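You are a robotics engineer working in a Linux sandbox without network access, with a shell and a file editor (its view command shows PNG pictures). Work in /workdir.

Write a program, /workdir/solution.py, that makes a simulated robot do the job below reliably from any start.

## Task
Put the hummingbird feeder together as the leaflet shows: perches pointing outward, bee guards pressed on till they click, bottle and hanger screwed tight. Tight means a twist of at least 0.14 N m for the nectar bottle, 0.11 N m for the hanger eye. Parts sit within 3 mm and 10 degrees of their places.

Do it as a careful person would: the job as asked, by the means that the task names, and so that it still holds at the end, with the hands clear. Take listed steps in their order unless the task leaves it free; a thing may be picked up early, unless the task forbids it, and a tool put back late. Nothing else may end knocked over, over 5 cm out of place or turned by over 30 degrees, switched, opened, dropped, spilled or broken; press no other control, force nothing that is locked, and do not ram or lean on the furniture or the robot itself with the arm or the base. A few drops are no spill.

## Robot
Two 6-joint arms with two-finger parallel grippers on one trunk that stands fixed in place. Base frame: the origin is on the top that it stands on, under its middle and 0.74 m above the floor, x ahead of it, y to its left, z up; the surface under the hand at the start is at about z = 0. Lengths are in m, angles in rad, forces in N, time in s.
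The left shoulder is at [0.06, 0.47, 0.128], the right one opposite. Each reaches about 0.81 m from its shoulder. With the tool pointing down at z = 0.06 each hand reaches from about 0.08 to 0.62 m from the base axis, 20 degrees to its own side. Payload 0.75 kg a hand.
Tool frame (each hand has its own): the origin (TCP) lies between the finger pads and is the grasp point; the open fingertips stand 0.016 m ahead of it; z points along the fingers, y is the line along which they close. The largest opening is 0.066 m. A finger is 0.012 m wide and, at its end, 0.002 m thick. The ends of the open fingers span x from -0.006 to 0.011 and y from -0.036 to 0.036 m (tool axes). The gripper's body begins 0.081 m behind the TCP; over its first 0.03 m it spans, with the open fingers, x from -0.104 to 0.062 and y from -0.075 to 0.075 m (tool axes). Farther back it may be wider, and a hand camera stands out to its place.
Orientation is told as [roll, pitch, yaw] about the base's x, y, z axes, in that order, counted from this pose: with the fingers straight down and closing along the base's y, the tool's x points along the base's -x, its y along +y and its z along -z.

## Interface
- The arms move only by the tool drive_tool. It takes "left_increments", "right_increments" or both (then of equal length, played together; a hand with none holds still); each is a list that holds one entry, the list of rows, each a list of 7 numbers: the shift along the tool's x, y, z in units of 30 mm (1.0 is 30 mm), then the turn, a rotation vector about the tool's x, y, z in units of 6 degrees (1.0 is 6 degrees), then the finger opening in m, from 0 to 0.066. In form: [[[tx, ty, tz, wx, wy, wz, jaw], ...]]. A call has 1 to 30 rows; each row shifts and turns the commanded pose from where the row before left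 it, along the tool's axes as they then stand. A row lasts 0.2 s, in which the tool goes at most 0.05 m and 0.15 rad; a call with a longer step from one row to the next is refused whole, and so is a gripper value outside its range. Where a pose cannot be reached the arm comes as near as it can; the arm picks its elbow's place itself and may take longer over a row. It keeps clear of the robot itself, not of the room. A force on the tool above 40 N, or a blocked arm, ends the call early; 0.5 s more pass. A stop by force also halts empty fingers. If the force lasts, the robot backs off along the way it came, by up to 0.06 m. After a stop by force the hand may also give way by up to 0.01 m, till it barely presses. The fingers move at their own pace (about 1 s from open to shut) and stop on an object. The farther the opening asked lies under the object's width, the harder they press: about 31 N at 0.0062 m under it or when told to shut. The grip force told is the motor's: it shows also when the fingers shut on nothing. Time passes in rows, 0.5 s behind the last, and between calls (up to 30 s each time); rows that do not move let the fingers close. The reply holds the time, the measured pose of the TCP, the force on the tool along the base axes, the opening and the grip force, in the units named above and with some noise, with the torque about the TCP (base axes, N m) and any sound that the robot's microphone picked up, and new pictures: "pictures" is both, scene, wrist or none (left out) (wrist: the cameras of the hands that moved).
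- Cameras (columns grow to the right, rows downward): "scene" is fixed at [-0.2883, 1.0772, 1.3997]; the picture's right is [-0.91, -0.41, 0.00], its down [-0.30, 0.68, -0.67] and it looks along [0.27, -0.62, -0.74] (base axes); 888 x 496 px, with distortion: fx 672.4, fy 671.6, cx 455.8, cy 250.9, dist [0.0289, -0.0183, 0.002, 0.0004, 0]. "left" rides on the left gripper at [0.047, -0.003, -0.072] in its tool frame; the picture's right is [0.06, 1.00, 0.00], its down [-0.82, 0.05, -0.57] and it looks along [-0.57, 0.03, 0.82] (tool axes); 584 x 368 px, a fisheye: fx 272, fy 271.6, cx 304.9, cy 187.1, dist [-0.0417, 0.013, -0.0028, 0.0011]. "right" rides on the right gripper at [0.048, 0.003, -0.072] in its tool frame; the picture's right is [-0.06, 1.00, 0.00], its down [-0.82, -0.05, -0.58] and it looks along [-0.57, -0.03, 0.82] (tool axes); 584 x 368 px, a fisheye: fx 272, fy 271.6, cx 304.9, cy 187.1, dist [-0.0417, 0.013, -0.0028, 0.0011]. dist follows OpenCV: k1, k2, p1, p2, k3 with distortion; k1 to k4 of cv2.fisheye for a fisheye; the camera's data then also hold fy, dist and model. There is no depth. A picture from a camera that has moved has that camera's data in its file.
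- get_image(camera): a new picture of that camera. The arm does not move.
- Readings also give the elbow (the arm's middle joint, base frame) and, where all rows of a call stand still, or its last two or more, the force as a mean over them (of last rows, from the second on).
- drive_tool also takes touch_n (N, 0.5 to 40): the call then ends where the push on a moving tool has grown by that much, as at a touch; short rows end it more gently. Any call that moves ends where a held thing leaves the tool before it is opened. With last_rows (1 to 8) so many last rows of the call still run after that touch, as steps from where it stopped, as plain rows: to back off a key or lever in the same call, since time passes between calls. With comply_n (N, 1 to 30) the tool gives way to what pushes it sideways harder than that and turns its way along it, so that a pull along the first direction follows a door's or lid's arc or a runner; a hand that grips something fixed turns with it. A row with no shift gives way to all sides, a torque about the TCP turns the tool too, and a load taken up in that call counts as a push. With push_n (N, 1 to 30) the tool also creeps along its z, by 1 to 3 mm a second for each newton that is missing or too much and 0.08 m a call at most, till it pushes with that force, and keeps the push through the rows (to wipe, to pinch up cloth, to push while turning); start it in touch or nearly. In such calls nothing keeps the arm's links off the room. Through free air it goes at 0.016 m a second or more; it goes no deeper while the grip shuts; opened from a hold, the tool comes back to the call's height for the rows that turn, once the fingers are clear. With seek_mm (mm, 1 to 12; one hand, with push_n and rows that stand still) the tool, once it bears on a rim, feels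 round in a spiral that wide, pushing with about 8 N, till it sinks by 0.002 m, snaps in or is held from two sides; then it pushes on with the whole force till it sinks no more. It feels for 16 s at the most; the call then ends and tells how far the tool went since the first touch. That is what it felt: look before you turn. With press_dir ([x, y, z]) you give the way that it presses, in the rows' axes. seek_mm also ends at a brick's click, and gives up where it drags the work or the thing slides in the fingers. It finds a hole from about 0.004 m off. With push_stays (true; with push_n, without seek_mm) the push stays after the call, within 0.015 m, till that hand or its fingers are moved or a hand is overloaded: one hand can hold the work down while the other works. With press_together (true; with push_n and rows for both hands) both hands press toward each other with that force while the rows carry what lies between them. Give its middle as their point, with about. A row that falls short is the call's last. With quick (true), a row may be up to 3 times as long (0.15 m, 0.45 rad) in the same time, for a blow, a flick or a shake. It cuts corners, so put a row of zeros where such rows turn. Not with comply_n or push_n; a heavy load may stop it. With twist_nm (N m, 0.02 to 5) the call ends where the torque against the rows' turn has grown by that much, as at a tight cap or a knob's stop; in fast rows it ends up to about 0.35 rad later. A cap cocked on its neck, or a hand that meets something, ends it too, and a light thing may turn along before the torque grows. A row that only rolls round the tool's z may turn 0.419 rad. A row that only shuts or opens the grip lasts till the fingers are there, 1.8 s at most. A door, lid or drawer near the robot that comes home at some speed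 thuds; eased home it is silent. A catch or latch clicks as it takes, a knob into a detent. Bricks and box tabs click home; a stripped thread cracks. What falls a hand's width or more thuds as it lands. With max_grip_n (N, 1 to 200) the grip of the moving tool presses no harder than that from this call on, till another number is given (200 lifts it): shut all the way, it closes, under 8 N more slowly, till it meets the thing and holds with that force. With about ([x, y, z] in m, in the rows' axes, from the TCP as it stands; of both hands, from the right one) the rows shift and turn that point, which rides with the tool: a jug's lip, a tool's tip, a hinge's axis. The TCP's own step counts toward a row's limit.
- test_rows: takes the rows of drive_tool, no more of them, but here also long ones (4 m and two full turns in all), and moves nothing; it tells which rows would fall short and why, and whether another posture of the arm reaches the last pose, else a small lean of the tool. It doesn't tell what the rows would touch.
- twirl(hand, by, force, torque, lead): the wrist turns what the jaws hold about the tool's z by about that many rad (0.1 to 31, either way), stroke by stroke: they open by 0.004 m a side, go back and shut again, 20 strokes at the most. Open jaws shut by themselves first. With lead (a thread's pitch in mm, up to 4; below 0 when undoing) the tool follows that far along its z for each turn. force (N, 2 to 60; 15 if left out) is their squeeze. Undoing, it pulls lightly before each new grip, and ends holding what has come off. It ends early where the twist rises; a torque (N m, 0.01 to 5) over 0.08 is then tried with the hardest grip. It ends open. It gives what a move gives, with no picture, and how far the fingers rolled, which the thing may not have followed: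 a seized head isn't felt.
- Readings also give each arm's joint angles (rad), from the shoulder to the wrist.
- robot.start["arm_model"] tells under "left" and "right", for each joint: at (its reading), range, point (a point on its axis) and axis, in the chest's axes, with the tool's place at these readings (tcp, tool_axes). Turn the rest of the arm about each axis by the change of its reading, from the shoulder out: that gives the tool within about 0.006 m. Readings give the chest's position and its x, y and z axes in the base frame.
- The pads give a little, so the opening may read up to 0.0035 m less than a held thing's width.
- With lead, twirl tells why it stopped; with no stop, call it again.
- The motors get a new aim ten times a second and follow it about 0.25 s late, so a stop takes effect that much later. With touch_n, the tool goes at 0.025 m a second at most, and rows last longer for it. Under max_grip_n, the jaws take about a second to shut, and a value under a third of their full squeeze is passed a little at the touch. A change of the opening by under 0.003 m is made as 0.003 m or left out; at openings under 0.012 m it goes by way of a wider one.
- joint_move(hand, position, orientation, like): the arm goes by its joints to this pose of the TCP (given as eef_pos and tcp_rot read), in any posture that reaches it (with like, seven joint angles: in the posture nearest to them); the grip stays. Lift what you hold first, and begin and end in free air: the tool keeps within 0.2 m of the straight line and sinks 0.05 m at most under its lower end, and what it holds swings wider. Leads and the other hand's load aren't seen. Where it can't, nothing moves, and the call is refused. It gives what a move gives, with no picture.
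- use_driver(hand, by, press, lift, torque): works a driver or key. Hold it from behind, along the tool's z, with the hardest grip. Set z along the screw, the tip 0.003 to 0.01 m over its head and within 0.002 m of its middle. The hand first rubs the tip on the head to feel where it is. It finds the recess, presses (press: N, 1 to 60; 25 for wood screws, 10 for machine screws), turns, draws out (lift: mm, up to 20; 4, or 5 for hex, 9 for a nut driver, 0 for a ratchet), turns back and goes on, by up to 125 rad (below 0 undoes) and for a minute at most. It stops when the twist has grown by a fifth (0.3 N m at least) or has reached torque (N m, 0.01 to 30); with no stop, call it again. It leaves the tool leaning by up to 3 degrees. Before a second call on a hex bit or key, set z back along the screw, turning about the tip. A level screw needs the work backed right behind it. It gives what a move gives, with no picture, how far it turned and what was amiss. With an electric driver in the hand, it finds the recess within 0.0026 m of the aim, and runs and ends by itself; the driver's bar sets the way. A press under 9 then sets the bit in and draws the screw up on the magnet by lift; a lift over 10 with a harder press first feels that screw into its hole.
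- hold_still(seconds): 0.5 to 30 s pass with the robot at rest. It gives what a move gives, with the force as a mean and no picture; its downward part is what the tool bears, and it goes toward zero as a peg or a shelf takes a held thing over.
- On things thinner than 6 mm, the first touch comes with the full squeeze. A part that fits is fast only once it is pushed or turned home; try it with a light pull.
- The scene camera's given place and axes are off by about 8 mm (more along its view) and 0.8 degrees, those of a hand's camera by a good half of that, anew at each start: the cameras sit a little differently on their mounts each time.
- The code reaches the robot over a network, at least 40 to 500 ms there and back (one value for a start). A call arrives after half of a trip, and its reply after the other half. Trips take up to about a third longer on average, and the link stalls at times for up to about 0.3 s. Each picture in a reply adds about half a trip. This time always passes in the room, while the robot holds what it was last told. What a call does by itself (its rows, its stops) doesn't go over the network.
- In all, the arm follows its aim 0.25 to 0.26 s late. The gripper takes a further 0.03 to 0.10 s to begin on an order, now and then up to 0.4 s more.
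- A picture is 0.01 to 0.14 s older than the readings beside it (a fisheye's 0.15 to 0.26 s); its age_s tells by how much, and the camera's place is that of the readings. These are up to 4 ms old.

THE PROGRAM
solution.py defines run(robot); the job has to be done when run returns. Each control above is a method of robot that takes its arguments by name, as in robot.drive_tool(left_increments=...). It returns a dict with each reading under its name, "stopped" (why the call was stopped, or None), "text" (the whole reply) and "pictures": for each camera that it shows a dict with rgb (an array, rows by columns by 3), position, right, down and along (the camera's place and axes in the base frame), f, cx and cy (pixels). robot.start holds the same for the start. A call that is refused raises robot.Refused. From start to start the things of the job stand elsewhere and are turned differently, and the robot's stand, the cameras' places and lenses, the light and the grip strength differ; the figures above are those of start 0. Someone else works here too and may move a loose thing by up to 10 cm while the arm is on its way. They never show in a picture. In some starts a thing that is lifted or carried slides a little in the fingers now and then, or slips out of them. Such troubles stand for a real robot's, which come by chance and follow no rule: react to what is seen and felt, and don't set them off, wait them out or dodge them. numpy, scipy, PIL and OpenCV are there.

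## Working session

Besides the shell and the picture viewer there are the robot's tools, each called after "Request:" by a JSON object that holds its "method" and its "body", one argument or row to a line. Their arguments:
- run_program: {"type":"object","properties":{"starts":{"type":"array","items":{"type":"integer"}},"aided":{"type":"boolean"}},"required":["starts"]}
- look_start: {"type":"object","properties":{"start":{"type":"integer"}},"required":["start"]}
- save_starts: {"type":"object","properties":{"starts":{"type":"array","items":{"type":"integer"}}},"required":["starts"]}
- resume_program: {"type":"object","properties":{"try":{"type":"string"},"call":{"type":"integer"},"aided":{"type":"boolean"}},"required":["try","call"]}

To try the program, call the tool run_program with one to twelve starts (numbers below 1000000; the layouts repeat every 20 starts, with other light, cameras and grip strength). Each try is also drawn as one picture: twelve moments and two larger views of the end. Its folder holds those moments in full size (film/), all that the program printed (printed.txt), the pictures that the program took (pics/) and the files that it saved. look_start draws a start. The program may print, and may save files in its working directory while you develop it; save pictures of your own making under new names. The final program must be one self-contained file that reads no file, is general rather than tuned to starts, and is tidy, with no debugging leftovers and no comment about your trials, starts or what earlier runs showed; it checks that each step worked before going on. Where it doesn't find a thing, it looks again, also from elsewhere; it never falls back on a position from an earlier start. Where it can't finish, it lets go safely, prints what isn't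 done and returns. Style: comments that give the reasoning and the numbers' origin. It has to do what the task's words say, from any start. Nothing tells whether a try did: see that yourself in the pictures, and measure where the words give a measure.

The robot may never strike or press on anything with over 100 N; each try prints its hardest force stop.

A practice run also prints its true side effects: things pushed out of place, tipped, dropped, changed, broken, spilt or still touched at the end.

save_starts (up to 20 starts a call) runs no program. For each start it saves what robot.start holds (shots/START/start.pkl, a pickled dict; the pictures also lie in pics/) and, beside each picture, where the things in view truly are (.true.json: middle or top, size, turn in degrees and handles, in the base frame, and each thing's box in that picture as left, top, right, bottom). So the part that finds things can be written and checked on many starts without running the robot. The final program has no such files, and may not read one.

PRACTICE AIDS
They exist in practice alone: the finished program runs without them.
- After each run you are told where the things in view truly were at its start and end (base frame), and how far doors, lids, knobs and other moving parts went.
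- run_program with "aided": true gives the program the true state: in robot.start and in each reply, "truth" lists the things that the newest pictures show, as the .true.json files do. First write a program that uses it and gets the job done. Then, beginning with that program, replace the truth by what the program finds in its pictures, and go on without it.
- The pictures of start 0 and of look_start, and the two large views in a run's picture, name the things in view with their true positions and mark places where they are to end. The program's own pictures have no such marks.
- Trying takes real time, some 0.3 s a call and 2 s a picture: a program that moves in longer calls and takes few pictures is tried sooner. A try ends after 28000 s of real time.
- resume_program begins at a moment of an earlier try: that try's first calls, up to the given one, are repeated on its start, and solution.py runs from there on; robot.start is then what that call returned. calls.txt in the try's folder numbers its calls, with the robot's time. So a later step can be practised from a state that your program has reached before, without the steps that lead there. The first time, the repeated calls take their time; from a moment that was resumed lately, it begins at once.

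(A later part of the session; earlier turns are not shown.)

```bash
cd /workdir && sed -n 286,315p src/90_job.py && cat src/60_arm.py src/65_world.py
```

```text
            # The one farthest to a side goes first, as it has the least choice of seats.
            things = sorted(self.world.loose(kind), key=lambda thing: -abs(thing.middle[1]))
            for thing in things:
                move = plan(thing)
                if move and move.cost < fussy:
                    move = self.take(thing, lambda: plan(thing))
                    return move.arm, base, seats[move.goal]
            self.lay_aside(things[self.attempt % len(things)])
        raise Trouble(f"no way to take the {kind.name}")

    def line_up(self, arm, base, seat, entry, aside=0.0):
        """Bring the held part over its seat, just clear of what it goes onto,
        and return the tool's pose with the part home. The first look is taken
        that far aside, so that the part does not hide the seat."""
        thing = arm.held

        def home():
            return base.pose @ seat @ inv(thing.local)

        view = self.travel(arm, shift(z=entry + 16 * MM) @ home() @ shift(-aside), look=True)
        while aside and not self.measure(base, view):
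            if norm((arm.target - home())[:2, 3]) > 0.07:
                raise Trouble(f"the {base.kind.name} is not to be seen")
            view = arm.follow(arm.line(arm.target @ shift(-0.012)), look=True)
        for attempt in range(6):
            self.check_held(arm, view)
            if not aside:
                self.measure(base, view)
            off = (inv(base.pose @ seat) @ thing.pose)[:3, 3]
            log("  line up", off * 1e3)  #D


# ---------------------------------------------------------------------------
# One arm. All poses and joint angles here are true ones; the calibration's
# zeros and the joints' slack are added only when rows are made of them.
# ---------------------------------------------------------------------------

# A joint stays put till its aim is this far ahead of it (friction over
# stiffness), so the aim is led by as much in the way that the joint moves.
SLACK = np.array([0.0045, 0.012, 0.007, 0.002, 0.003, 0.004])
# How far each joint sags (rad) per metre of lever; fitted to the readings.
WRIST_SAG = np.array([0, 0.04, 0.025, 0, 0, 0])
HAND_SAG = np.array([0, 0, 0, 0.116, 0.03, 0])
HAND_WEIGHT = np.array([-0.02, 0, -0.1])
# N m per rad that a joint's aim is ahead; at the tool this is about 1 N per mm.
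STIFFNESS = np.array([43, 265, 227, 78, 37, 25])


class Arm:
    def __init__(self, robot, hand, calibration):
        self.robot, self.hand, self.calibration = robot, hand, calibration
        self.note(robot.start)
        self.jaw = WIDEST
        self.goal = self.q          # where the arm was last sent
        self.aim = None             # the commanded pose
        self.way = np.zeros(6)      # the sense in which each joint last moved
        self.bias = np.zeros(6)     # the sag that is left, learnt from the readings
        self.push = 0.0             # the force with which the fingertips are to bear down
        self.held = None
        self.clicks = 0             # heard during this arm's moves

    def note(self, reply):
        self.reply = reply
        self.read = reading(reply, self.hand)
        self.opening = reply[self.hand + "_opening"]

    @property
    def q(self):
        return self.read + self.calibration.zeros(self.hand)

    @property
    def pose(self):
        return forward(self.hand, self.q)

    @property
    def target(self):
        return forward(self.hand, self.goal)

    @property
    def gripping(self):
        return self.reply[self.hand + "_grip_force"] > 3 and self.opening > 2 * MM

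    def balls(self, q, opening=None):
        """Balls round the arm and what it holds."""
        extra = finger_balls(max(self.opening, self.jaw) if opening is None else opening)
        if self.held:
            points = apply(self.held.local, self.held.kind.cloud[::4])
            extra = np.r_[extra, np.c_[points, np.full(len(points), 2 * MM)]]
        return arm_balls(self.hand, q, extra)

    def command_for(self, q, way=0):
        # The sag grows with the levers of the wrist and of the hand.
        points, axes = joint_axes(self.hand, q)
        wrist, hand, tip = (np.cross(axes, point - points)[:, 2] for point in
                            (points[4], *apply(forward(self.hand, q), np.array([HAND_WEIGHT, FINGERTIP]))))
        # Merely aiming lower would also push sideways, and drag the work along.
        sag = WRIST_SAG * wrist + HAND_SAG * hand - self.push * tip / STIFFNESS
        return q - self.calibration.zeros(self.hand) + sag + self.bias + SLACK * way

    def call(self, control, **arguments):
        try:
            self.note(getattr(self.robot, control)(**arguments))
        except self.robot.Refused as refusal:
            self.lose_aim()
            raise Trouble(f"the {self.hand} arm refused a move: {refusal}") from refusal
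        self.clicks += "snap" in self.reply["text"] or "click" in self.reply["text"]
        count_call(self, control)  #D
        return self.reply

    def anchor(self):
        """Rows are steps from the commanded pose, which the robot does not
        tell, and which drifts by some millimetres in a hundred calls. A joint
        move to where the arm is makes it known again."""
        self.way[:] = 0
        q = self.command_for(self.goal)
        self.aim = forward(self.hand, q)
        angles = Rotation.from_matrix((self.aim @ DOWN)[:3, :3]).as_euler("xyz")
        with contextlib.suppress(Trouble):
            self.call("joint_move", hand=self.hand, position=self.aim[:3, 3].tolist(),
                      orientation=angles.tolist(), like=np.insert(q, 2, 0).tolist())

    def lose_aim(self):
        """After a stop the command is only about where the arm is."""
        self.way[:] = 0
        self.goal = self.q
        self.aim = forward(self.hand, self.command_for(self.goal))

    def rows(self, start, poses):
        steps = [untwist(inv(A) @ B) for A, B in zip([start] + poses, poses)]
        return [(step / np.repeat([0.03, 6 * DEG], 3)).tolist() + [self.jaw] for step in steps]

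    def permits(self, path):
        """Whether the robot would go along a path. It keeps up to 40 mm from its
        own feet, reckoning with open fingers, so near them it is asked."""
        balls = np.concatenate([self.balls(q, WIDEST) for q in path])
        if (gaps(ROBOT[1:], balls[:, :3]) - balls[:, 3]).min() > 0.045:
            return True
        poses = [forward(self.hand, self.command_for(q)) for q in path[::-(len(path) // 30 + 1)][::-1]]
        try:
            return "robot's body" not in self.robot.test_rows(
                **{self.hand + "_increments": [self.rows(self.aim, poses)]})["text"]
        except self.robot.Refused:
            return True

    def follow(self, path, look=False, rest=0):
        """Go through the joint angles in path, one row each (more if a step
        is too long for a row). With look, the last reply brings a picture."""
        if np.isnan(path).any():
            raise Trouble(f"the {self.hand} arm cannot reach there")
        poses = [self.aim]
        for q in path:
            moved = q - self.goal
            self.way = np.where(np.abs(moved) > 1e-4, np.sign(moved), self.way)
            self.goal, pose = q, forward(self.hand, self.command_for(q, self.way))
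            step = untwist(inv(poses[-1]) @ pose)
            count = int(max(norm(step[:3]) / 0.049, norm(step[3:]) / 0.148)) + 1
            poses += [between(poses[-1], pose, (k + 1) / count) for k in range(count)]
        # A picture is up to 0.26 s old and the joints creep, so the arm rests first.
        poses += poses[-1:] * max(rest, 5 * look)
        short = 0.0
        for first in range(0, len(poses) - 1, 30):
            part = poses[first + 1:first + 31]
            wanted = {"pictures": "wrist"} if look and first + 31 >= len(poses) else {}
            self.call("drive_tool", **{self.hand + "_increments": [self.rows(self.aim, part)]}, **wanted)
            self.aim = part[-1]
            # Near its feet the robot holds the hand back a little, which does no harm.
            short += max(map(float, re.findall(r"short by ([\d.]+) m", self.reply["text"])), default=0)
            if self.reply["stopped"] or short > 0.012:
                log("STOP", self.hand, self.reply["stopped"], extra_text(self.reply))  #D
                self.lose_aim()
                raise Trouble(f"the {self.hand} arm stopped: {self.reply['stopped'] or 'out of reach'}")
        view = View(self, self.reply["pictures"][self.hand]) if look else None
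        if short:
            self.anchor()
        return view

    def line(self, T, step=0.02, start=None):
        """Joint angles along the straight line to the tool pose T."""
        start = self.target if start is None else start
        way = untwist(inv(start) @ T)
        count = int(max(norm(way[:3]) / step, norm(way[3:]) / 0.13)) + 1
        return inverse(self.hand, np.array([start @ twist(way * (k + 1) / count) for k in range(count)]))

    def sweep(self, a, b):
        """Joint angles from a to b, all joints evenly, in steps of one row."""
        poses = np.array([forward(self.hand, q) for q in np.linspace(a, b, 7)])
        steps = np.array([untwist(inv(A) @ B) for A, B in zip(poses, poses[1:])])
        count = int(6 * max(norm(steps[:, :3]).max() / 0.04, norm(steps[:, 3:]).max() / 0.135)) + 1
        return np.linspace(a, b, count + 1)[1:]

    def approach(self, T, back=8 * MM):
        """A path that comes down on T with every joint moving, so that all
        lag alike each time and what is left can be learnt as bias."""
        end = inverse(self.hand, T)
        run = end - inverse(self.hand, shift(z=back) @ T)
        run = np.where(np.abs(run) > 0.004, run, np.where(run < -0.001, -0.004, 0.004))
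        return np.array([end - run * share for share in (1, 1, 0.6, 0.3, 0.1, 0)])

    def settle(self, T, point=FINGERTIP, within=0.8 * MM, tries=4):
        """Bring the tool to T, judged at that point of it, by the readings."""
        for _ in range(tries):
            self.follow(self.approach(T), rest=3)
            miss = norm((apply(self.pose, point) - apply(T, point)) * [1, 1, 0.6])
            # Friction scatters each landing by about 0.7 mm, so a small miss teaches little.
            gain = np.interp(miss, [1.5 * MM, 4 * MM], [0.3, 0.7])
            self.bias = np.clip(self.bias + gain * (self.goal - self.q), -0.03, 0.03)
            if miss < within:
                break

    def move(self, offset, step=0.02, **options):
        """Go straight on by this offset, told in the base axes."""
        return self.follow(self.line(frame(p=offset) @ self.target, step), **options)

    def bear_down(self, push, rest=3):
        self.push = push
        self.follow([self.goal], rest=rest)

    def set_jaw(self, jaw, look=False):
        self.jaw = float(np.clip(jaw, 0, WIDEST))
        return self.follow([], look, rest=2)


# ---------------------------------------------------------------------------
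# The map of the table.
# ---------------------------------------------------------------------------

# The robot's mast and its arms' feet as cylinders (x, y, radius, bottom, top).
ROBOT = np.array([(0, 0, 0.055, -1, 2)] + [(*SHOULDER[hand][:2], radius, -1, top) for hand in HANDS
                                           for radius, top in ((0.102, 0.012), (0.078, 0.085), (0.065, 0.18))])
# The table in cells of 1 cm, as far as the arms reach.
CELLS = np.stack(np.meshgrid(np.arange(0, 0.8, 0.01), np.arange(-0.66, 0.661, 0.01), [0.0],
                             indexing="ij"), -1)[:, :, 0]
LEAFLET_SLOPE = 60 * DEG        # it leans back a little more than this


def corner(a, b):
    """The distance from a solid that lies behind two faces at right angles,
    given the distances in front of each; below 0 inside."""
    return np.hypot(np.maximum(a, 0), np.maximum(b, 0)) + np.minimum(np.maximum(a, b), 0)


def gaps(cylinders, points):
    """Each point's distance from the nearest upright cylinder."""
    out = norm(points[..., None, :2] - cylinders[:, :2]) - cylinders[:, 2]
    over = np.maximum(cylinders[:, 3] - points[..., None, 2], points[..., None, 2] - cylinders[:, 4])
    return corner(out, over).min(-1)


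def like(kind, pose, other):
    """Of the poses in which the kind looks the same, the one nearest to other."""
    spin = heading(inv(pose) @ other)
    return pose @ turn("z", np.round(spin / kind.period) * kind.period if kind.period else spin)


class Thing:
    """A part that lies on the table, or rides on a parent: a hand or the basin."""

    def __init__(self, kind, pose):
        self.kind, self.parent, self.local = kind, None, pose
        self.view, self.range = None, np.inf    # the view it was measured in, and from how far
        self.fast = False                       # pressed or screwed home
        self.doubts = 0                         # views in a row that did not show it on its seat

    @property
    def pose(self):
        return self.local if self.parent is None else self.parent.pose @ self.local

    @property
    def middle(self):
        return apply(self.pose, self.kind.middle)

    @property
    def rest(self):
        """The number of the kind's rest that it lies in."""
        return int(np.argmax([rest[2, :3] @ self.pose[2, :3] if self.kind.period else
                              -abs(rest[2, 2] - self.pose[2, 2]) for rest in self.kind.rests]))

    @property
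    def levelled(self):
        """The pose without the errors in height and tilt."""
        rest = self.kind.rests[self.rest]
        flat = self.pose @ inv(rest)
        if abs(rest[2, 2]) < 0.9:
            return on_table(*flat[:2, 3], np.arctan2(*self.pose[1::-1, 2])) @ rest
        return on_table(*flat[:2, 3], heading(flat)) @ rest

    def attach(self, parent, pose):
        self.parent, self.local = parent, pose if parent is None else inv(parent.pose) @ pose


class World:
    def __init__(self, arms):
        self.arms, self.things = arms, []
        self.basin = None
        self.lost_at = None     # where a thing was last missed
        self.bare, self.paper, self.seen = np.zeros((3, *CELLS.shape[:2]), bool)
        self.leaflet = np.array([[0.0], [9.0]])     # y and x of points along its foot

    def all(self, kind):
        return [thing for thing in self.things if thing.kind is kind]

    def loose(self, kind):
        return [thing for thing in self.all(kind) if thing.parent is None]

    def mounted(self, kind):
        return [thing for thing in self.all(kind) if isinstance(thing.parent, Thing)]

    def before(self, view, middle, radius, but=None):
        """The things that may hide some of a ball from the view."""
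        eye = view.camera[:3, 3]
        way = (middle - eye) / norm(middle - eye)
        return [thing for thing in self.things if thing is not but
                and norm(np.cross(thing.middle - eye, way)) < radius + thing.kind.radius
                and (thing.middle - middle) @ way < radius + thing.kind.radius]

    def update(self, view):
        """Follow the known things in a picture, and look for those missing."""
        for thing in [thing for thing in self.things if thing.parent is None]:
            self.track(view, thing)
        for kind in KINDS:
            # A perch that lies against the basin would make one red patch with it.
            but = [basin for basin in self.all(BASIN) if kind is PERCH and basin.view is view]
            for blob in view.blobs(kind, but) if len(self.all(kind)) < kind.count else ():
                self.discover(view, kind, blob)
        cells = CELLS.reshape(-1, 3)
        distance = norm(CELLS - view.camera[:3, 3])
        shown = view.sees(cells).reshape(distance.shape) & (distance < 0.5)
        self.seen |= shown & (distance < 0.36)
        pixels = view.pixels(CELLS)
        self.bare |= shown & view.picture.pick(view.picture.mask(wood), pixels)
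        self.paper |= shown & view.picture.pick(view.picture.mask(white), pixels)
        # The leaflet is the large white patch at the back where no view has shown wood.
        _, labels, stats, _ = cv2.connectedComponentsWithStats(cv2.morphologyEx(
            (self.paper & ~self.bare & (CELLS[..., 0] > 0.45)).astype(np.uint8), cv2.MORPH_OPEN, np.ones((2, 2))))
        sheet = (labels > 0) & (stats[labels, cv2.CC_STAT_WIDTH] > 17)
        foot = np.where(sheet, CELLS[..., 0] - 0.005, 9).min(0)
        front = foot < foot.min() + 0.08
        self.leaflet = np.array([CELLS[0, front, 1], minimum_filter1d(foot[front], 7)])

    def leaflet_gap(self, points):
        (x, y, z), (along, foot) = np.moveaxis(points, -1, 0), self.leaflet
        # Its ends are known to a cell.
        return corner((np.interp(y, along, foot) - x) * np.sin(LEAFLET_SLOPE) + z * np.cos(LEAFLET_SLOPE),
                      np.maximum(along[0] - y, y - along[-1]) - 0.01)

    def track(self, view, thing):
        kind, distance = thing.kind, norm(thing.middle - view.camera[:3, 3])
        others = self.before(view, thing.middle, kind.radius, thing)
        if distance > 0.4 or view.sees(apply(thing.pose, kind.cloud[::3]), others).mean() < (0.15 if kind is BASIN else 0.4):
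            return
        fit = view.fit(kind, thing.levelled, kind.spread, others, reaches=(6, 4, 3, 2, 2))
        if fit.share < 0.8:
            reach = min(kind.spread[0] * view.picture.focal[0] / distance, 16)
            fits = [view.fit(kind, thing.levelled, kind.spread, others, reaches=np.geomspace(reach, 2, 7))]
            fits += self.seek_basin(view) if kind is BASIN else [
                view.locate(kind, blob, kind.rests, kind.spread, others)
                for blob in view.blobs(kind) if self.owner(view, kind, blob) is thing]
            fit = max([fit] + [f for f in fits if f and f.count > 0.5 * fit.count], key=lambda f: f.share + 0.1 * (f is fit))
        if fit.count > (50 if kind is BASIN else 12) and fit.share > kind.share:
            if distance < 1.3 * thing.range or norm(apply(fit.place, kind.middle) - thing.middle) > 0.01:
                thing.local, thing.view, thing.range = like(kind, fit.place, thing.pose), view, distance
        elif distance < 1.3 * thing.range and self.colouring(view, thing) < 0.15:
            log("gone", kind.name, thing.middle)  #D
            self.forget(thing)

    def colouring(self, view, thing):
        """The share of a thing's place that has its colour; nan if that is not in plain view."""
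        points, main = apply(thing.pose, thing.kind.cloud), thing.kind.cloud_solid == 0
        shown = view.sees(points, self.before(view, thing.middle, thing.kind.radius, thing))
        if min(shown.mean(), shown[main].mean()) < 0.6:
            return np.nan
        return view.picture.pick(view.picture.mask(thing.kind.colour), view.pixels(points[shown & main])).mean()

    def seek_basin(self, view):
        """Fits of the basin, with all that it carries, where the table looks reddest."""
        basin, before, fits = self.basin, self.basin.local, []
        pixels = view.pixels(CELLS + [0, 0, 0.022])
        redness = uniform_filter(1.0 * (view.picture.pick(view.picture.mask(red), pixels) & view.picture.inside(pixels)), 11)
        reddest = CELLS[redness > redness.max() - 0.04].mean(0)
        for spot, yaw in itertools.product((before[:3, 3], reddest), range(-40, 50, 10)):
            if norm(spot - before[:3, 3]) < 0.16:
                basin.local = on_table(*spot[:2], heading(before) + yaw * DEG)
                others = self.before(view, basin.middle, BASIN.radius, basin)
                fits.append(view.fit(BASIN, basin.local, BASIN.spread, others, reaches=(12, 8, 5, 3, 2, 2)))
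        basin.local = before
        return fits

    def forget(self, thing):
        """Take a thing off the map. The basin cannot get far, and stays on it."""
        self.lost_at = thing.middle * [1, 1, 0]
        if thing is self.basin:
            thing.attach(None, thing.levelled)
            thing.range = np.inf
        elif thing in self.things:
            self.things.remove(thing)
            for rider in [other for other in self.things if other.parent is thing]:
                self.forget(rider)

    def complete(self):
        return len(self.things) == sum(kind.count for kind in KINDS)

    def owner(self, view, kind, blob):
        """The known thing of that colour that a blob belongs to, if any."""
        def off(thing):
            # A thing of the same kind may have been moved a little.
            if thing.kind is kind:
                return norm(np.cross(thing.middle - eye, ray)) - kind.radius - 12 * MM
            return norm(np.cross(apply(thing.pose, thing.kind.cloud) - eye, ray)).min() - 8 * MM

        eye, ray = view.camera[:3, 3], view.camera[:3, :3] @ view.picture.rays(blob[0])
        return min((thing for thing in self.things if kind.colour in thing.kind.mesh.colours and off(thing) < 0),
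                   key=off, default=None)

    def discover(self, view, kind, blob):
        spot = view.ground(blob[0], 0.01)
        if (len(self.all(kind)) >= kind.count or self.owner(view, kind, blob)
                or norm(spot - view.camera[:3, 3]) > 0.45):
            return
        others = self.before(view, spot, kind.radius)
        fit = view.locate(kind, blob, kind.rests, kind.spread, others)
        if fit and fit.count > 14 and fit.share > kind.share + 0.08:
            thing = Thing(kind, fit.place)
            if all(norm(thing.middle - other.middle) > kind.radius for other in self.all(kind)):
                self.basin = thing if kind is BASIN else self.basin
                thing.view, thing.range = view, norm(thing.middle - view.camera[:3, 3])
                self.things.append(thing)

    def clearance(self, arm, balls, ignore=(), floor=0.0, spare=0.0, berth=0.0, alone=False):
        """The least gap between balls and their surroundings, with that much more to spare
        round the loose things and that berth beside the feeder. alone: the other arm will make way."""
        points, radii = balls[:, :3], balls[:, 3]
        found = [points[:, 2] - floor, gaps(ROBOT, points), self.leaflet_gap(points)]
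        for thing in self.things:
            if thing not in ignore and thing.parent is not arm:
                pose = thing.pose
                loose = thing.parent is None and thing.kind is not BASIN
                if norm(points - apply(pose, thing.kind.middle)).min() < thing.kind.radius + berth + 0.09:
                    hull = thing.kind.hull + [0, 0, berth * (not loose), 0, 0]
                    found.append(gaps(hull, apply(inv(pose), points)) - spare * loose)
        other = self.arms[1 - self.arms.index(arm)]
        if not alone and norm(points - other.pose[:3, 3]).min() < 0.35:
            others = arm_balls(other.hand, other.q, finger_balls(other.opening)[::4])
            found.append((norm(points[:, None] - others[:, :3]) - others[:, 3]).min(1) - 0.01)
        return (np.min(found, 0) - radii).min()
```

```bash
cd /workdir && cat src/40_models.py src/70_motion.py
```

```text
# ---------------------------------------------------------------------------
# The parts. Their sizes, in mm, were measured by fitting these shapes to
# close pictures. Each part's origin is the middle of its underside as it
# sits in the feeder, with z upward; a perch points along its x.
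# ---------------------------------------------------------------------------

SPOKES = [turn("z", k * np.pi / 2) for k in range(4)]
PORT, PORT_TOP = 46 * MM, 40 * MM
PEG, PEG_TOP = 79 * MM, 17.2 * MM
COLLAR_TOP = 46 * MM
CAP_TOP, STUD_TOP = 130 * MM, 163.7 * MM       # on the bottle, from its mouth


def basin_solids():
    solids = [lathe([(0, 0), (53, 0), (57, 3), (60, 7), (63, 11), (65.7, 15), (66.6, 19), (66.4, 22.5),
                     (65.2, 25.5), (63.9, 28), (19.45, 28), (19.45, 46), (16.55, 46), (16.55, 24.7),
                     (0, 24.7)], 64, red)]
    for spoke in SPOKES:
        solids += [
            lathe([(5.5, 28.01), (4.55, 28.01), (4.55, 38.8), (3, 40), (1.85, 40), (1.85, 28), (0, 28)],
                  16, red, spoke @ shift(PORT)),
            lathe([(3.9, 4.51), (2.9, 4.51), (2.9, 15.1), (1.9, 17.2), (0, 17.2)], 4, red, spoke @ shift(PEG)),
            lathe([(0, 0), (1, 0), (1, 4.5), (0, 4.5)], 4, red, spoke @ shift(63.9 * MM), (23.9, 7.8))]
    return solids


def flower_solids():
    angle = np.arange(48) * np.pi / 24
    off = wrap(angle, np.pi / 3)

    def ring(tip, notch, z):
        """Six round petals with these radii at their tips and between them."""
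        middle = (tip ** 2 - notch ** 2) / (2 * tip - np.sqrt(3) * notch)
        radius = middle * np.cos(off) + np.sqrt((tip - middle) ** 2 - (middle * np.sin(off)) ** 2)
        return np.c_[radius * np.cos(angle), radius * np.sin(angle), np.full(48, z)] * MM

    return [skin(np.array([ring(*size) for size in (
        (5.05, 5.05, 0), (15.8, 12.6, 0), (17.3, 14.1, 10.2), (16.3, 12.5, 10.2),
        (7.4, 7.4, 5.2), (5.05, 5.05, 5.2), (5.05, 5.05, 0))]), white)]


def perch_solids():
    return [lathe([(3.3, 0), (7, 0), (7, 12.5), (3.3, 12.5), (3.3, 0)], 4, red),
            lathe([(0, 5), (3.1, 5), (3.1, 30), (0, 30)], 12, red, shift(z=2.7 * MM) @ turn("y", np.pi / 2)),
            lathe([(0, -20.85), (1.9, -20.85), (3.05, -19.7), (3.05, 19.7), (1.9, 20.85), (0, 20.85)],
                  12, red, shift(30.05 * MM, 0, 2.7 * MM) @ turn("x", np.pi / 2))]


def bottle_solids():
    return [lathe([(0, 125), (27.9, 125), (28.3, 112), (28.4, 126.3), (24.6, 130), (0, 130)], 48, red),
            lathe([(0, 130), (2.8, 130), (2.8, 163.7), (0, 163.7)], 12, any_colour),
            lathe([(0, 0), (13.2, 0), (13.2, 17.2), (16.8, 23.2), (21.5, 29.2), (24, 35.2), (25.7, 43.2),
                   (25.7, 124), (0, 124)], 36, white)]


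def eye_solids():
    angle = np.arange(13) * np.pi / 6
    return [lathe([(0, 8), (4.2, 8), (4.2, 0), (10.55, 0), (7.7, 14.8), (0, 14.8)], 32, black),
            lathe(np.c_[13.05 + 3.05 * np.cos(angle), 3.05 * np.sin(angle)], 36, black,
                  shift(z=26.6 * MM) @ turn("x", np.pi / 2))]


class Grips:
    """Ways to hold a part: the tool's pose in the part's frame, the width
    between the fingers there, and a cost for the second-best ways."""

    def __init__(self, centred=False):
        """centred: the part is to lie on the hand's roll axis, for screwing."""
        self.tool, self.width, self.cost = np.zeros((0, 4, 4)), np.zeros(0), np.zeros(0)
        self.pinch = FINGERTIP * [0.25 if centred else 1, 1, 1]
        self.within = np.array([0.8 if centred else 1.8, 2.5, 1.8]) * MM

    def add(self, height, width, yaws, tilts, depth=2.5, cost=0.0, at=(0, 0), rest=np.eye(4)):
        """Fingers across the part at that height and place, their ends depth past
        it; the hand leans by each of the tilts (degrees) from above. All this is
        told for the part in that rest."""
        tool = [inv(rest) @ frame(p=np.r_[at, height] * MM) @ turn("z", yaw * DEG) @ turn("y", tilt * DEG)
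                @ DOWN @ frame(p=[0, 0, depth * MM] - self.pinch) for yaw in yaws for tilt in tilts]
        self.tool = np.r_[self.tool, tool]
        self.width = np.r_[self.width, np.full(len(tool), width * MM)]
        self.cost = np.r_[self.cost, np.full(len(tool), cost)]
        return self


class Kind:
    """One sort of part. hull lists upright cylinders (x, y, radius, bottom,
    top) that enclose it, period is the turn about z after which it looks the
    same (0: any), and rests are the poses in which it can lie on the table,
    the usual one first."""

    def __init__(self, name, count, solids, hull, period, grips=None, rests=(np.eye(4),)):
        self.name, self.count, self.period, self.grips, self.rests = name, count, period, grips, rests
        self.mesh, self.colour = Mesh(solids), solids[0][3]
        self.close = self       # what of it is fitted from close by
        self.hull = np.array(hull, float) * MM
        self.cloud, self.cloud_solid = self.mesh.scatter(400)
        self.middle = (self.mesh.vertices.min(0) + self.mesh.vertices.max(0)) / 2
        self.radius = norm(self.mesh.vertices - self.middle).max()
        # How far a guess of its pose on the table may be off (base axes). The
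        # height is left somewhat free, as the calibration is not perfect.
        round_ = period == 0 and rests[0][2, 2] > 0.9
        self.spread = np.r_[8 * MM, 8 * MM, 2 * MM, 0.008, 0.008, 0.001 if round_ and len(rests) == 1 else 0.3]
        self.share = 0.57       # of its outline that a true fit finds at the least


def lying(height, tilt, spin=0):
    """A rest with the origin at that height (mm) and z tilted toward x (degrees)."""
    return shift(z=height * MM) @ turn("y", tilt * DEG) @ turn("z", spin * DEG)


LEANS = range(-50, 51, 10)
ROUND = range(0, 360, 15)


def by_hub():
    """The grips for seating a perch. Its bar serves only to fetch it from a tight spot."""
    return Grips().add(7, 14, (0, 180), LEANS).add(10.5, 14, (90, 270), LEANS, cost=2)


BASIN = Kind("basin", 1, basin_solids(),
             [(0, 0, 66.6, 0, 25), (0, 0, 64.5, 25, 28), (0, 0, 19.5, 28, 46)]
             + [(*(spoke[:2, 0] * r), radius, low, high) for spoke in SPOKES
                for r, radius, low, high in ((46, 4.6, 28, 40), (79, 4.1, 4.5, 17.2), (79, 11.5, 0, 4.5))],
             np.pi / 2, Grips().add(41, 38.9, ROUND, LEANS, depth=4))
FLOWER = Kind("flower", 4, flower_solids(), [(0, 0, 17.3, 0, 10.2)], np.pi / 3,
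              Grips().add(5, 32, range(0, 360, 60), LEANS).add(6.5, 32, range(0, 360, 60), LEANS, cost=0.3))
GUARD = Kind("bee guard", 4, [lathe([(0, 0), (7.7, 0), (7.55, 15.25), (2.16, 15.25), (2.16, 8), (0, 8)], 32, yellow)],
             [(0, 0, 7.8, 0, 15.3)], 0, Grips().add(11.7, 15.3, ROUND, LEANS, depth=3).add(12.7, 15.3, ROUND, LEANS, cost=0.5),
             [np.eye(4), lying(7.7, 90)])
PERCH = Kind("perch", 4, perch_solids(),
             [(0, 0, 9, 0, 12.7), (13, 0, 4, 0, 6), (21, 0, 4, 0, 6)]
             + [(30, y, 4.5, 0, 6) for y in (-18, -9, 0, 9, 18)],
             2 * np.pi, by_hub().add(5.5, 41.7, (0, 180), (-20, -10, 0, 10, 20), cost=4, at=(31, 0))
             .add(6, 6.1, (90, 270), (-30, -20, 20, 30), cost=4, at=(30, -15))
             .add(6, 6.1, (90, 270), (-30, -20, 20, 30), cost=4, at=(30, 15)))
BOTTLE = Kind("nectar bottle", 1, bottle_solids(),
              [(0, 0, 29, 30, 130), (0, 0, 23, 18, 30), (0, 0, 16, 0, 18), (0, 0, 3, 130, 164)], 0,
              Grips().add(88, 55.4, ROUND, [*range(-65, 66, 5), -105, -90, -75, 75, 90, 105], depth=10),
              [lying(25.3, 88.5)])
MOAT = Kind("ant moat", 1, [lathe([(3.4, 0), (24.1, 0), (27.4, 20.2), (24.3, 20.2), (22.4, 4.4), (8.1, 4.4),
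                                   (8.1, 24.3), (3.4, 24.3), (3.4, 0)], 48, green)],
            [(0, 0, 27.4, 0, 20.2), (0, 0, 8.1, 20.2, 24.3)], 0, Grips().add(14, 54, ROUND, LEANS))
EYE_LYING = lying(10.4, 100, 90)
EYE = Kind("hanger eye", 1, eye_solids(),
           [(0, 0, 10.6, 0, 14.8)] + [(x, 0, 4.5, 14, 40) for x in (-12, -4, 4, 12)], np.pi,
           Grips().add(26.6, 32.2, (90, 270), range(-160, 161, 5), depth=1.5)
           .add(5, 43.6, (90, 270), range(-20, 21, 10), cost=6, at=(20.3, 0), rest=EYE_LYING),
           [EYE_LYING, np.eye(4)])
BLOCK = Kind("drying block", 1, [lathe([(14, 0), (36, 0), (36, 21), (14, 21), (14, 0)], 48, any_colour)],
             [(0, 0, 36, 0, 21)], 0)
# The bottle may lie with its neck on the block, 5 degrees out of level. Its
# glass shows a faint outline, and only against the table; from close by, cap
# and stud must do.
BOTTLE.spread[2:5], BOTTLE.share = (3 * MM, 0.05, 0.05), 0.47
BOTTLE.close = Kind("cap", 1, bottle_solids()[:2] + [lathe([(0, 95), (27.5, 95), (27.5, 124), (0, 124)], 48)], [], 0)
BY_CAP = Grips(centred=True).add(121, 56.8, ROUND, [0], depth=4)
BY_NUT = Grips(centred=True).add(4, 19.6, (0, 180), [0], depth=0)
BY_RING = Grips(centred=True).add(16.3, 6.1, (0, 180), [0], depth=0)       # like a wing nut
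ON_TOP = Grips().add(15.25, 0, ROUND, [0], depth=0)        # the fingertips on a guard
KINDS = (BASIN, BOTTLE, MOAT, PERCH, FLOWER, GUARD, EYE, BLOCK)


# ---------------------------------------------------------------------------
# Getting about and looking about.
# ---------------------------------------------------------------------------

TRAVEL_GAP = 15 * MM        # a fast arm strays about 10 mm from its path
DRAWN_IN = np.array([-0.35, 1.95])      # shoulder and elbow with the hand high and near


class Scout:
    """Moves the arms clear of what is on the map, and fills the map."""

    def __init__(self, robot):
        self.robot, self.calibration = robot, Calibration(robot.start)
        self.arms = [Arm(robot, hand, self.calibration) for hand in HANDS]
        self.world = World(self.arms)
        self.attempt = 0        # at the present step
        self.height = 0.12      # of an empty hand under way, till the map is made
        self.berth = 0.0        # how far the feeder may be from its place on the map

    def whim(self, count):
        """Chance costs for a choice of postures, so that a new attempt differs from a failed one."""
        return min(self.attempt, 3) * np.random.default_rng(self.attempt).random(count)

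    def raised(self, arm, q, height):
        """A path from q till nothing of the hand or its load is under that
        height: straight up as far as it reaches, then by the shoulder."""
        balls = arm.balls(q)
        rise, T = height - (balls[:, 2] - balls[:, 3]).min(), forward(arm.hand, q)
        path = [q]
        count = int(np.ceil(max(rise, 0) / 0.025))
        for k in range(1, count + 1):
            above = inverse(arm.hand, shift(z=rise * k / count) @ T)
            if not np.isfinite(strain(above)):
                above = path[-1] - [0, rise / count / norm(T[:2, 3] - SHOULDER[arm.hand][:2]), 0, 0, 0, 0]
            path.append(above)

    def crossings(self, arm, a, b):
        """Paths from posture a to posture b, the plainest first."""
        straight = arm.line(forward(arm.hand, b), 0.035, forward(arm.hand, a))
        if np.isfinite(strain(straight)).all() and np.abs(np.diff(np.r_[[a], straight], axis=0)).max() < 0.3:
            yield straight
        yield arm.sweep(a, b)
        # The hand's cameras swing wide as it rolls, so it first turns away from
        # the mast, or draws in toward its shoulder, or both.
        for outward, inward in ((0.2, 0), (0, 0.5), (0.35, 0.5), (0.2, 1), (0.6, 1)):
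            a2, b2 = (q + np.r_[-outward * (q[0] > 0.6), inward * (DRAWN_IN - q[1:3]), 0, 0, 0] for q in (a, b))
            yield np.r_[arm.sweep(a, a2), arm.sweep(a2, b2), arm.sweep(b2, b)]

    def route(self, arm, end):
        """The lowest clear path to the joint angles end: up, across and down."""
        def gap(path, berth=0.0):
            least = np.inf
            for q in path:
                least = min(least, self.world.clearance(arm, arm.balls(q), berth=berth))
                if least < -0.02:
                    break
            return least

        # A load is carried low, so that it comes to no harm should it slip.
        heights = [h for h in (0.022, 0.04, 0.056, 0.07) if arm.held] + [self.height, 0.12, 0.17, 0.25]
        least = [min(gap([q]), TRAVEL_GAP) - 3 * MM for q in (arm.goal, end)]
        best = (min(*least, 0), None)
        for height in heights:
            up, down = self.raised(arm, arm.goal, height), self.raised(arm, end, height)[::-1]
            if gap(up) < min(least[0], 2 * MM) or gap(down) < min(least[1], 2 * MM):
                continue
            for middle in itertools.islice(self.crossings(arm, up[-1], down[0]), 2 if height < 0.07 else None):
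                path, room = np.r_[up[1:], middle, down[1:]], gap(middle, self.berth)
                if (room > TRAVEL_GAP or room - 0.02 * height > best[0]) and arm.permits(path):
                    if room > TRAVEL_GAP:
                        return path
                    best = room - 0.02 * height, path
        if best[1] is None:
            raise Trouble(f"there is no clear way for the {arm.hand} arm")
        return best[1]

    def travel(self, arm, T, look=False):
        """Go to the tool pose T, with the other arm out of the way."""
        end = inverse(arm.hand, T)
        if not np.isfinite(strain(end)):
            raise Trouble(f"the {arm.hand} arm cannot reach there")
        path = self.route(arm, end)
        arm.anchor()
        return arm.follow(path, look)

    def park(self, arm):
        T = shift(0.27, -0.5 * SIDE[arm.hand], 0.24) @ DOWN
        if norm(arm.target[:3, 3] - T[:3, 3]) > 0.01:
            self.travel(arm, T)

    def other(self, arm):
        return self.arms[1 - self.arms.index(arm)]

    def viewpoints(self, arm, point, distance, tilts=(-40, -25, -10, 5, 20, 35), aside=0.25):
        """Postures in which the camera sees a point from that far, that much
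        (rad) off the picture's middle, away from the fingers; and how steeply."""
        mount = self.calibration.mount(arm.hand)
        poses = np.array([turn("z", yaw * DEG) @ turn("y", tilt * DEG) @ DOWN for yaw in ROUND for tilt in tilts])
        cameras = poses @ mount
        aims = cameras[:, :3, 2] * np.cos(aside) - cameras[:, :3, 1] * np.sin(aside)
        poses[:, :3, 3] = point - distance * aims - cameras[:, :3, 3]
        q = inverse(arm.hand, poses)
        fine = np.isfinite(strain(q))
        return q[fine], -aims[fine, 2]

    def airy(self, arm, q):
        """Whether a posture is fit for looking from."""
        balls = arm.balls(q)
        return ((balls[:, 2] - balls[:, 3]).min() > 0.75 * self.height
                and (balls[:, 0] + balls[:, 3] - balls[:, 2] / 2).max() < (0.5 if self.height > 0.1 else 0.7)
                and (gaps(ROBOT[:1], balls[:, :3]) - balls[:, 3]).min() > 0.045
                and self.world.clearance(arm, balls, berth=self.berth, alone=True) > 0.025)

    def look_at(self, point, distance=0.27, arms=None, unlike=None):
        """Look at a point with the arm that does it best. With unlike, a list of
        places, the camera keeps away from these, and nothing may hide the point."""
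        def fresh(arm, q):
            eye = (forward(arm.hand, q) @ self.calibration.mount(arm.hand))[:3, 3]
            sight = np.c_[np.linspace(point, eye, 16)[5:], np.full(11, 0.015)]
            return self.world.clearance(arm, sight, alone=True) > 0 and all(norm(eye - place) > 0.07 for place in unlike)

        options = []
        for arm in arms or self.arms:
            for farther in (0, 0.06, 0.12):
                q, steep = self.viewpoints(arm, point, distance + farther)
                cost = (strain(q) + 6 * (1 - steep) + 25 * farther + 0.4 * norm(q - arm.goal)
                        + self.whim(len(q)))
                options += zip(cost, itertools.repeat(arm), q)
        for _, arm, q in sorted(options, key=lambda option: option[0]):
            if self.airy(arm, q) and (unlike is None or fresh(arm, q)):
                self.park(self.other(arm))
                arm.jaw = arm.jaw if arm.held else WIDEST
                return self.travel(arm, forward(arm.hand, q), look=True)
        return None

    def search(self, done, near=None):
        """Look over the table, beginning near a point, till done() is true."""
        world = self.world
        reach = np.min([norm(CELLS[..., :2] - SHOULDER[hand][:2]) for hand in HANDS], 0)
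        area = (reach < 0.72) & (gaps(ROBOT, CELLS) > 0.02) & (CELLS[..., 0] < 0.69)
        world.seen[:] = False
        while not done():
            left = area & ~world.seen & (world.leaflet_gap(CELLS) > 0)
            # The thickest patch of unseen cells that is near comes first.
            worth = uniform_filter(left.astype(float), 17) * left
            if left.sum() < 30:
                return False
            start = self.last if near is None else near
            cell = CELLS.reshape(-1, 3)[np.argmax(worth / (0.3 + norm(CELLS - start)) ** (1 if near is None else 6))]
            view = self.look_at(cell if world.seen.any() or near is None else near)
            if view:
                world.update(view)
                log("search", view.hand, cell[:2], left.sum(), len(world.things))  #D
            world.seen |= norm(CELLS - cell) < (0.04 if view else 0.08)
            self.last = cell
        return True

    def spot_basin(self, view):
        """The middle of the largest red patch, if it is as large as the basin."""
        for middle, size in sorted(view.blobs(BASIN), key=lambda blob: -blob[1].prod()):
            spot = view.ground(middle, 0.02)
            if size.max() / view.picture.focal[0] * norm(spot - view.camera[:3, 3]) > 0.095:
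                return spot, (middle, size)
        return None, None

    def find_basin(self, arm):
        """Roughly where the basin is, without trust in the calibration."""
        for x, y in [(0.3, 0), (0.4, -0.15), (0.2, -0.15), (0.2, 0.15), (0.4, 0.15), (0.3, -0.35), (0.3, 0.35)]:
            view = self.look_at(np.array([x, y, 0]), 0.3, [arm])
            spot = self.spot_basin(view)[0] if view else None
            if spot is not None:
                return spot
        raise Trouble("the basin is not to be seen")

    def calibrate(self, arm, count, distances):
        """Add that many views of the basin, each as unlike the others as may be."""
        calibration, used = self.calibration, []
        spot = np.r_[calibration.places[-1][:2], 0.02] if calibration.places else self.find_basin(arm)
        self.park(self.other(arm))
        arm.jaw = WIDEST
        for attempt in range(2 * count + 4):
            q = np.concatenate([self.viewpoints(arm, spot, distance, aside=aside)[0]
                                for distance in distances for aside in (0.1, 0.3)])
            novelty = np.min([norm((q - u) * [2, 2, 2, 2, 2, 0.6]) for u in used], 0) if used else -norm(q - arm.goal)
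            order = np.argsort(0.5 * strain(q) - novelty)
            used.append(next((q[k] for k in order if self.airy(arm, q[k])), None))
            if used[-1] is None:
                break
            view = self.travel(arm, forward(arm.hand, used[-1]), look=True)
            seen, blob = self.spot_basin(view)
            fits = [view.locate(BASIN, blob, BASIN.rests, UNCALIBRATED)] if blob else []
            if calibration.places:
                fits.append(view.fit(BASIN, on_table(*calibration.places[-1]), UNCALIBRATED, reaches=(10, 7, 4, 3, 2, 2)))
            fit = max(filter(None, fits), key=lambda f: f.share + f.inner / 2, default=None)
            log("cal", arm.hand, fit and round(fit.share, 2), fit and fit.count, end="; ")  #D
            if fit and fit.share > 0.7 and fit.count > 60:
                calibration.add(arm.hand, view.read, fit)
                spot, count = np.r_[calibration.places[-1][:2], 0.02], count - 1
                if count == 0:
                    return
            else:
                spot = self.find_basin(arm) if seen is None else seen
        raise Trouble(f"the {arm.hand} camera cannot be calibrated on the basin")

    def survey(self):
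        for arm in self.arms:
            self.calibrate(arm, 6, (0.2, 0.26, 0.33))
        self.last = np.r_[self.calibration.places[-1][:2], 0]
        self.search(lambda: False)
        self.height = 0.075
```

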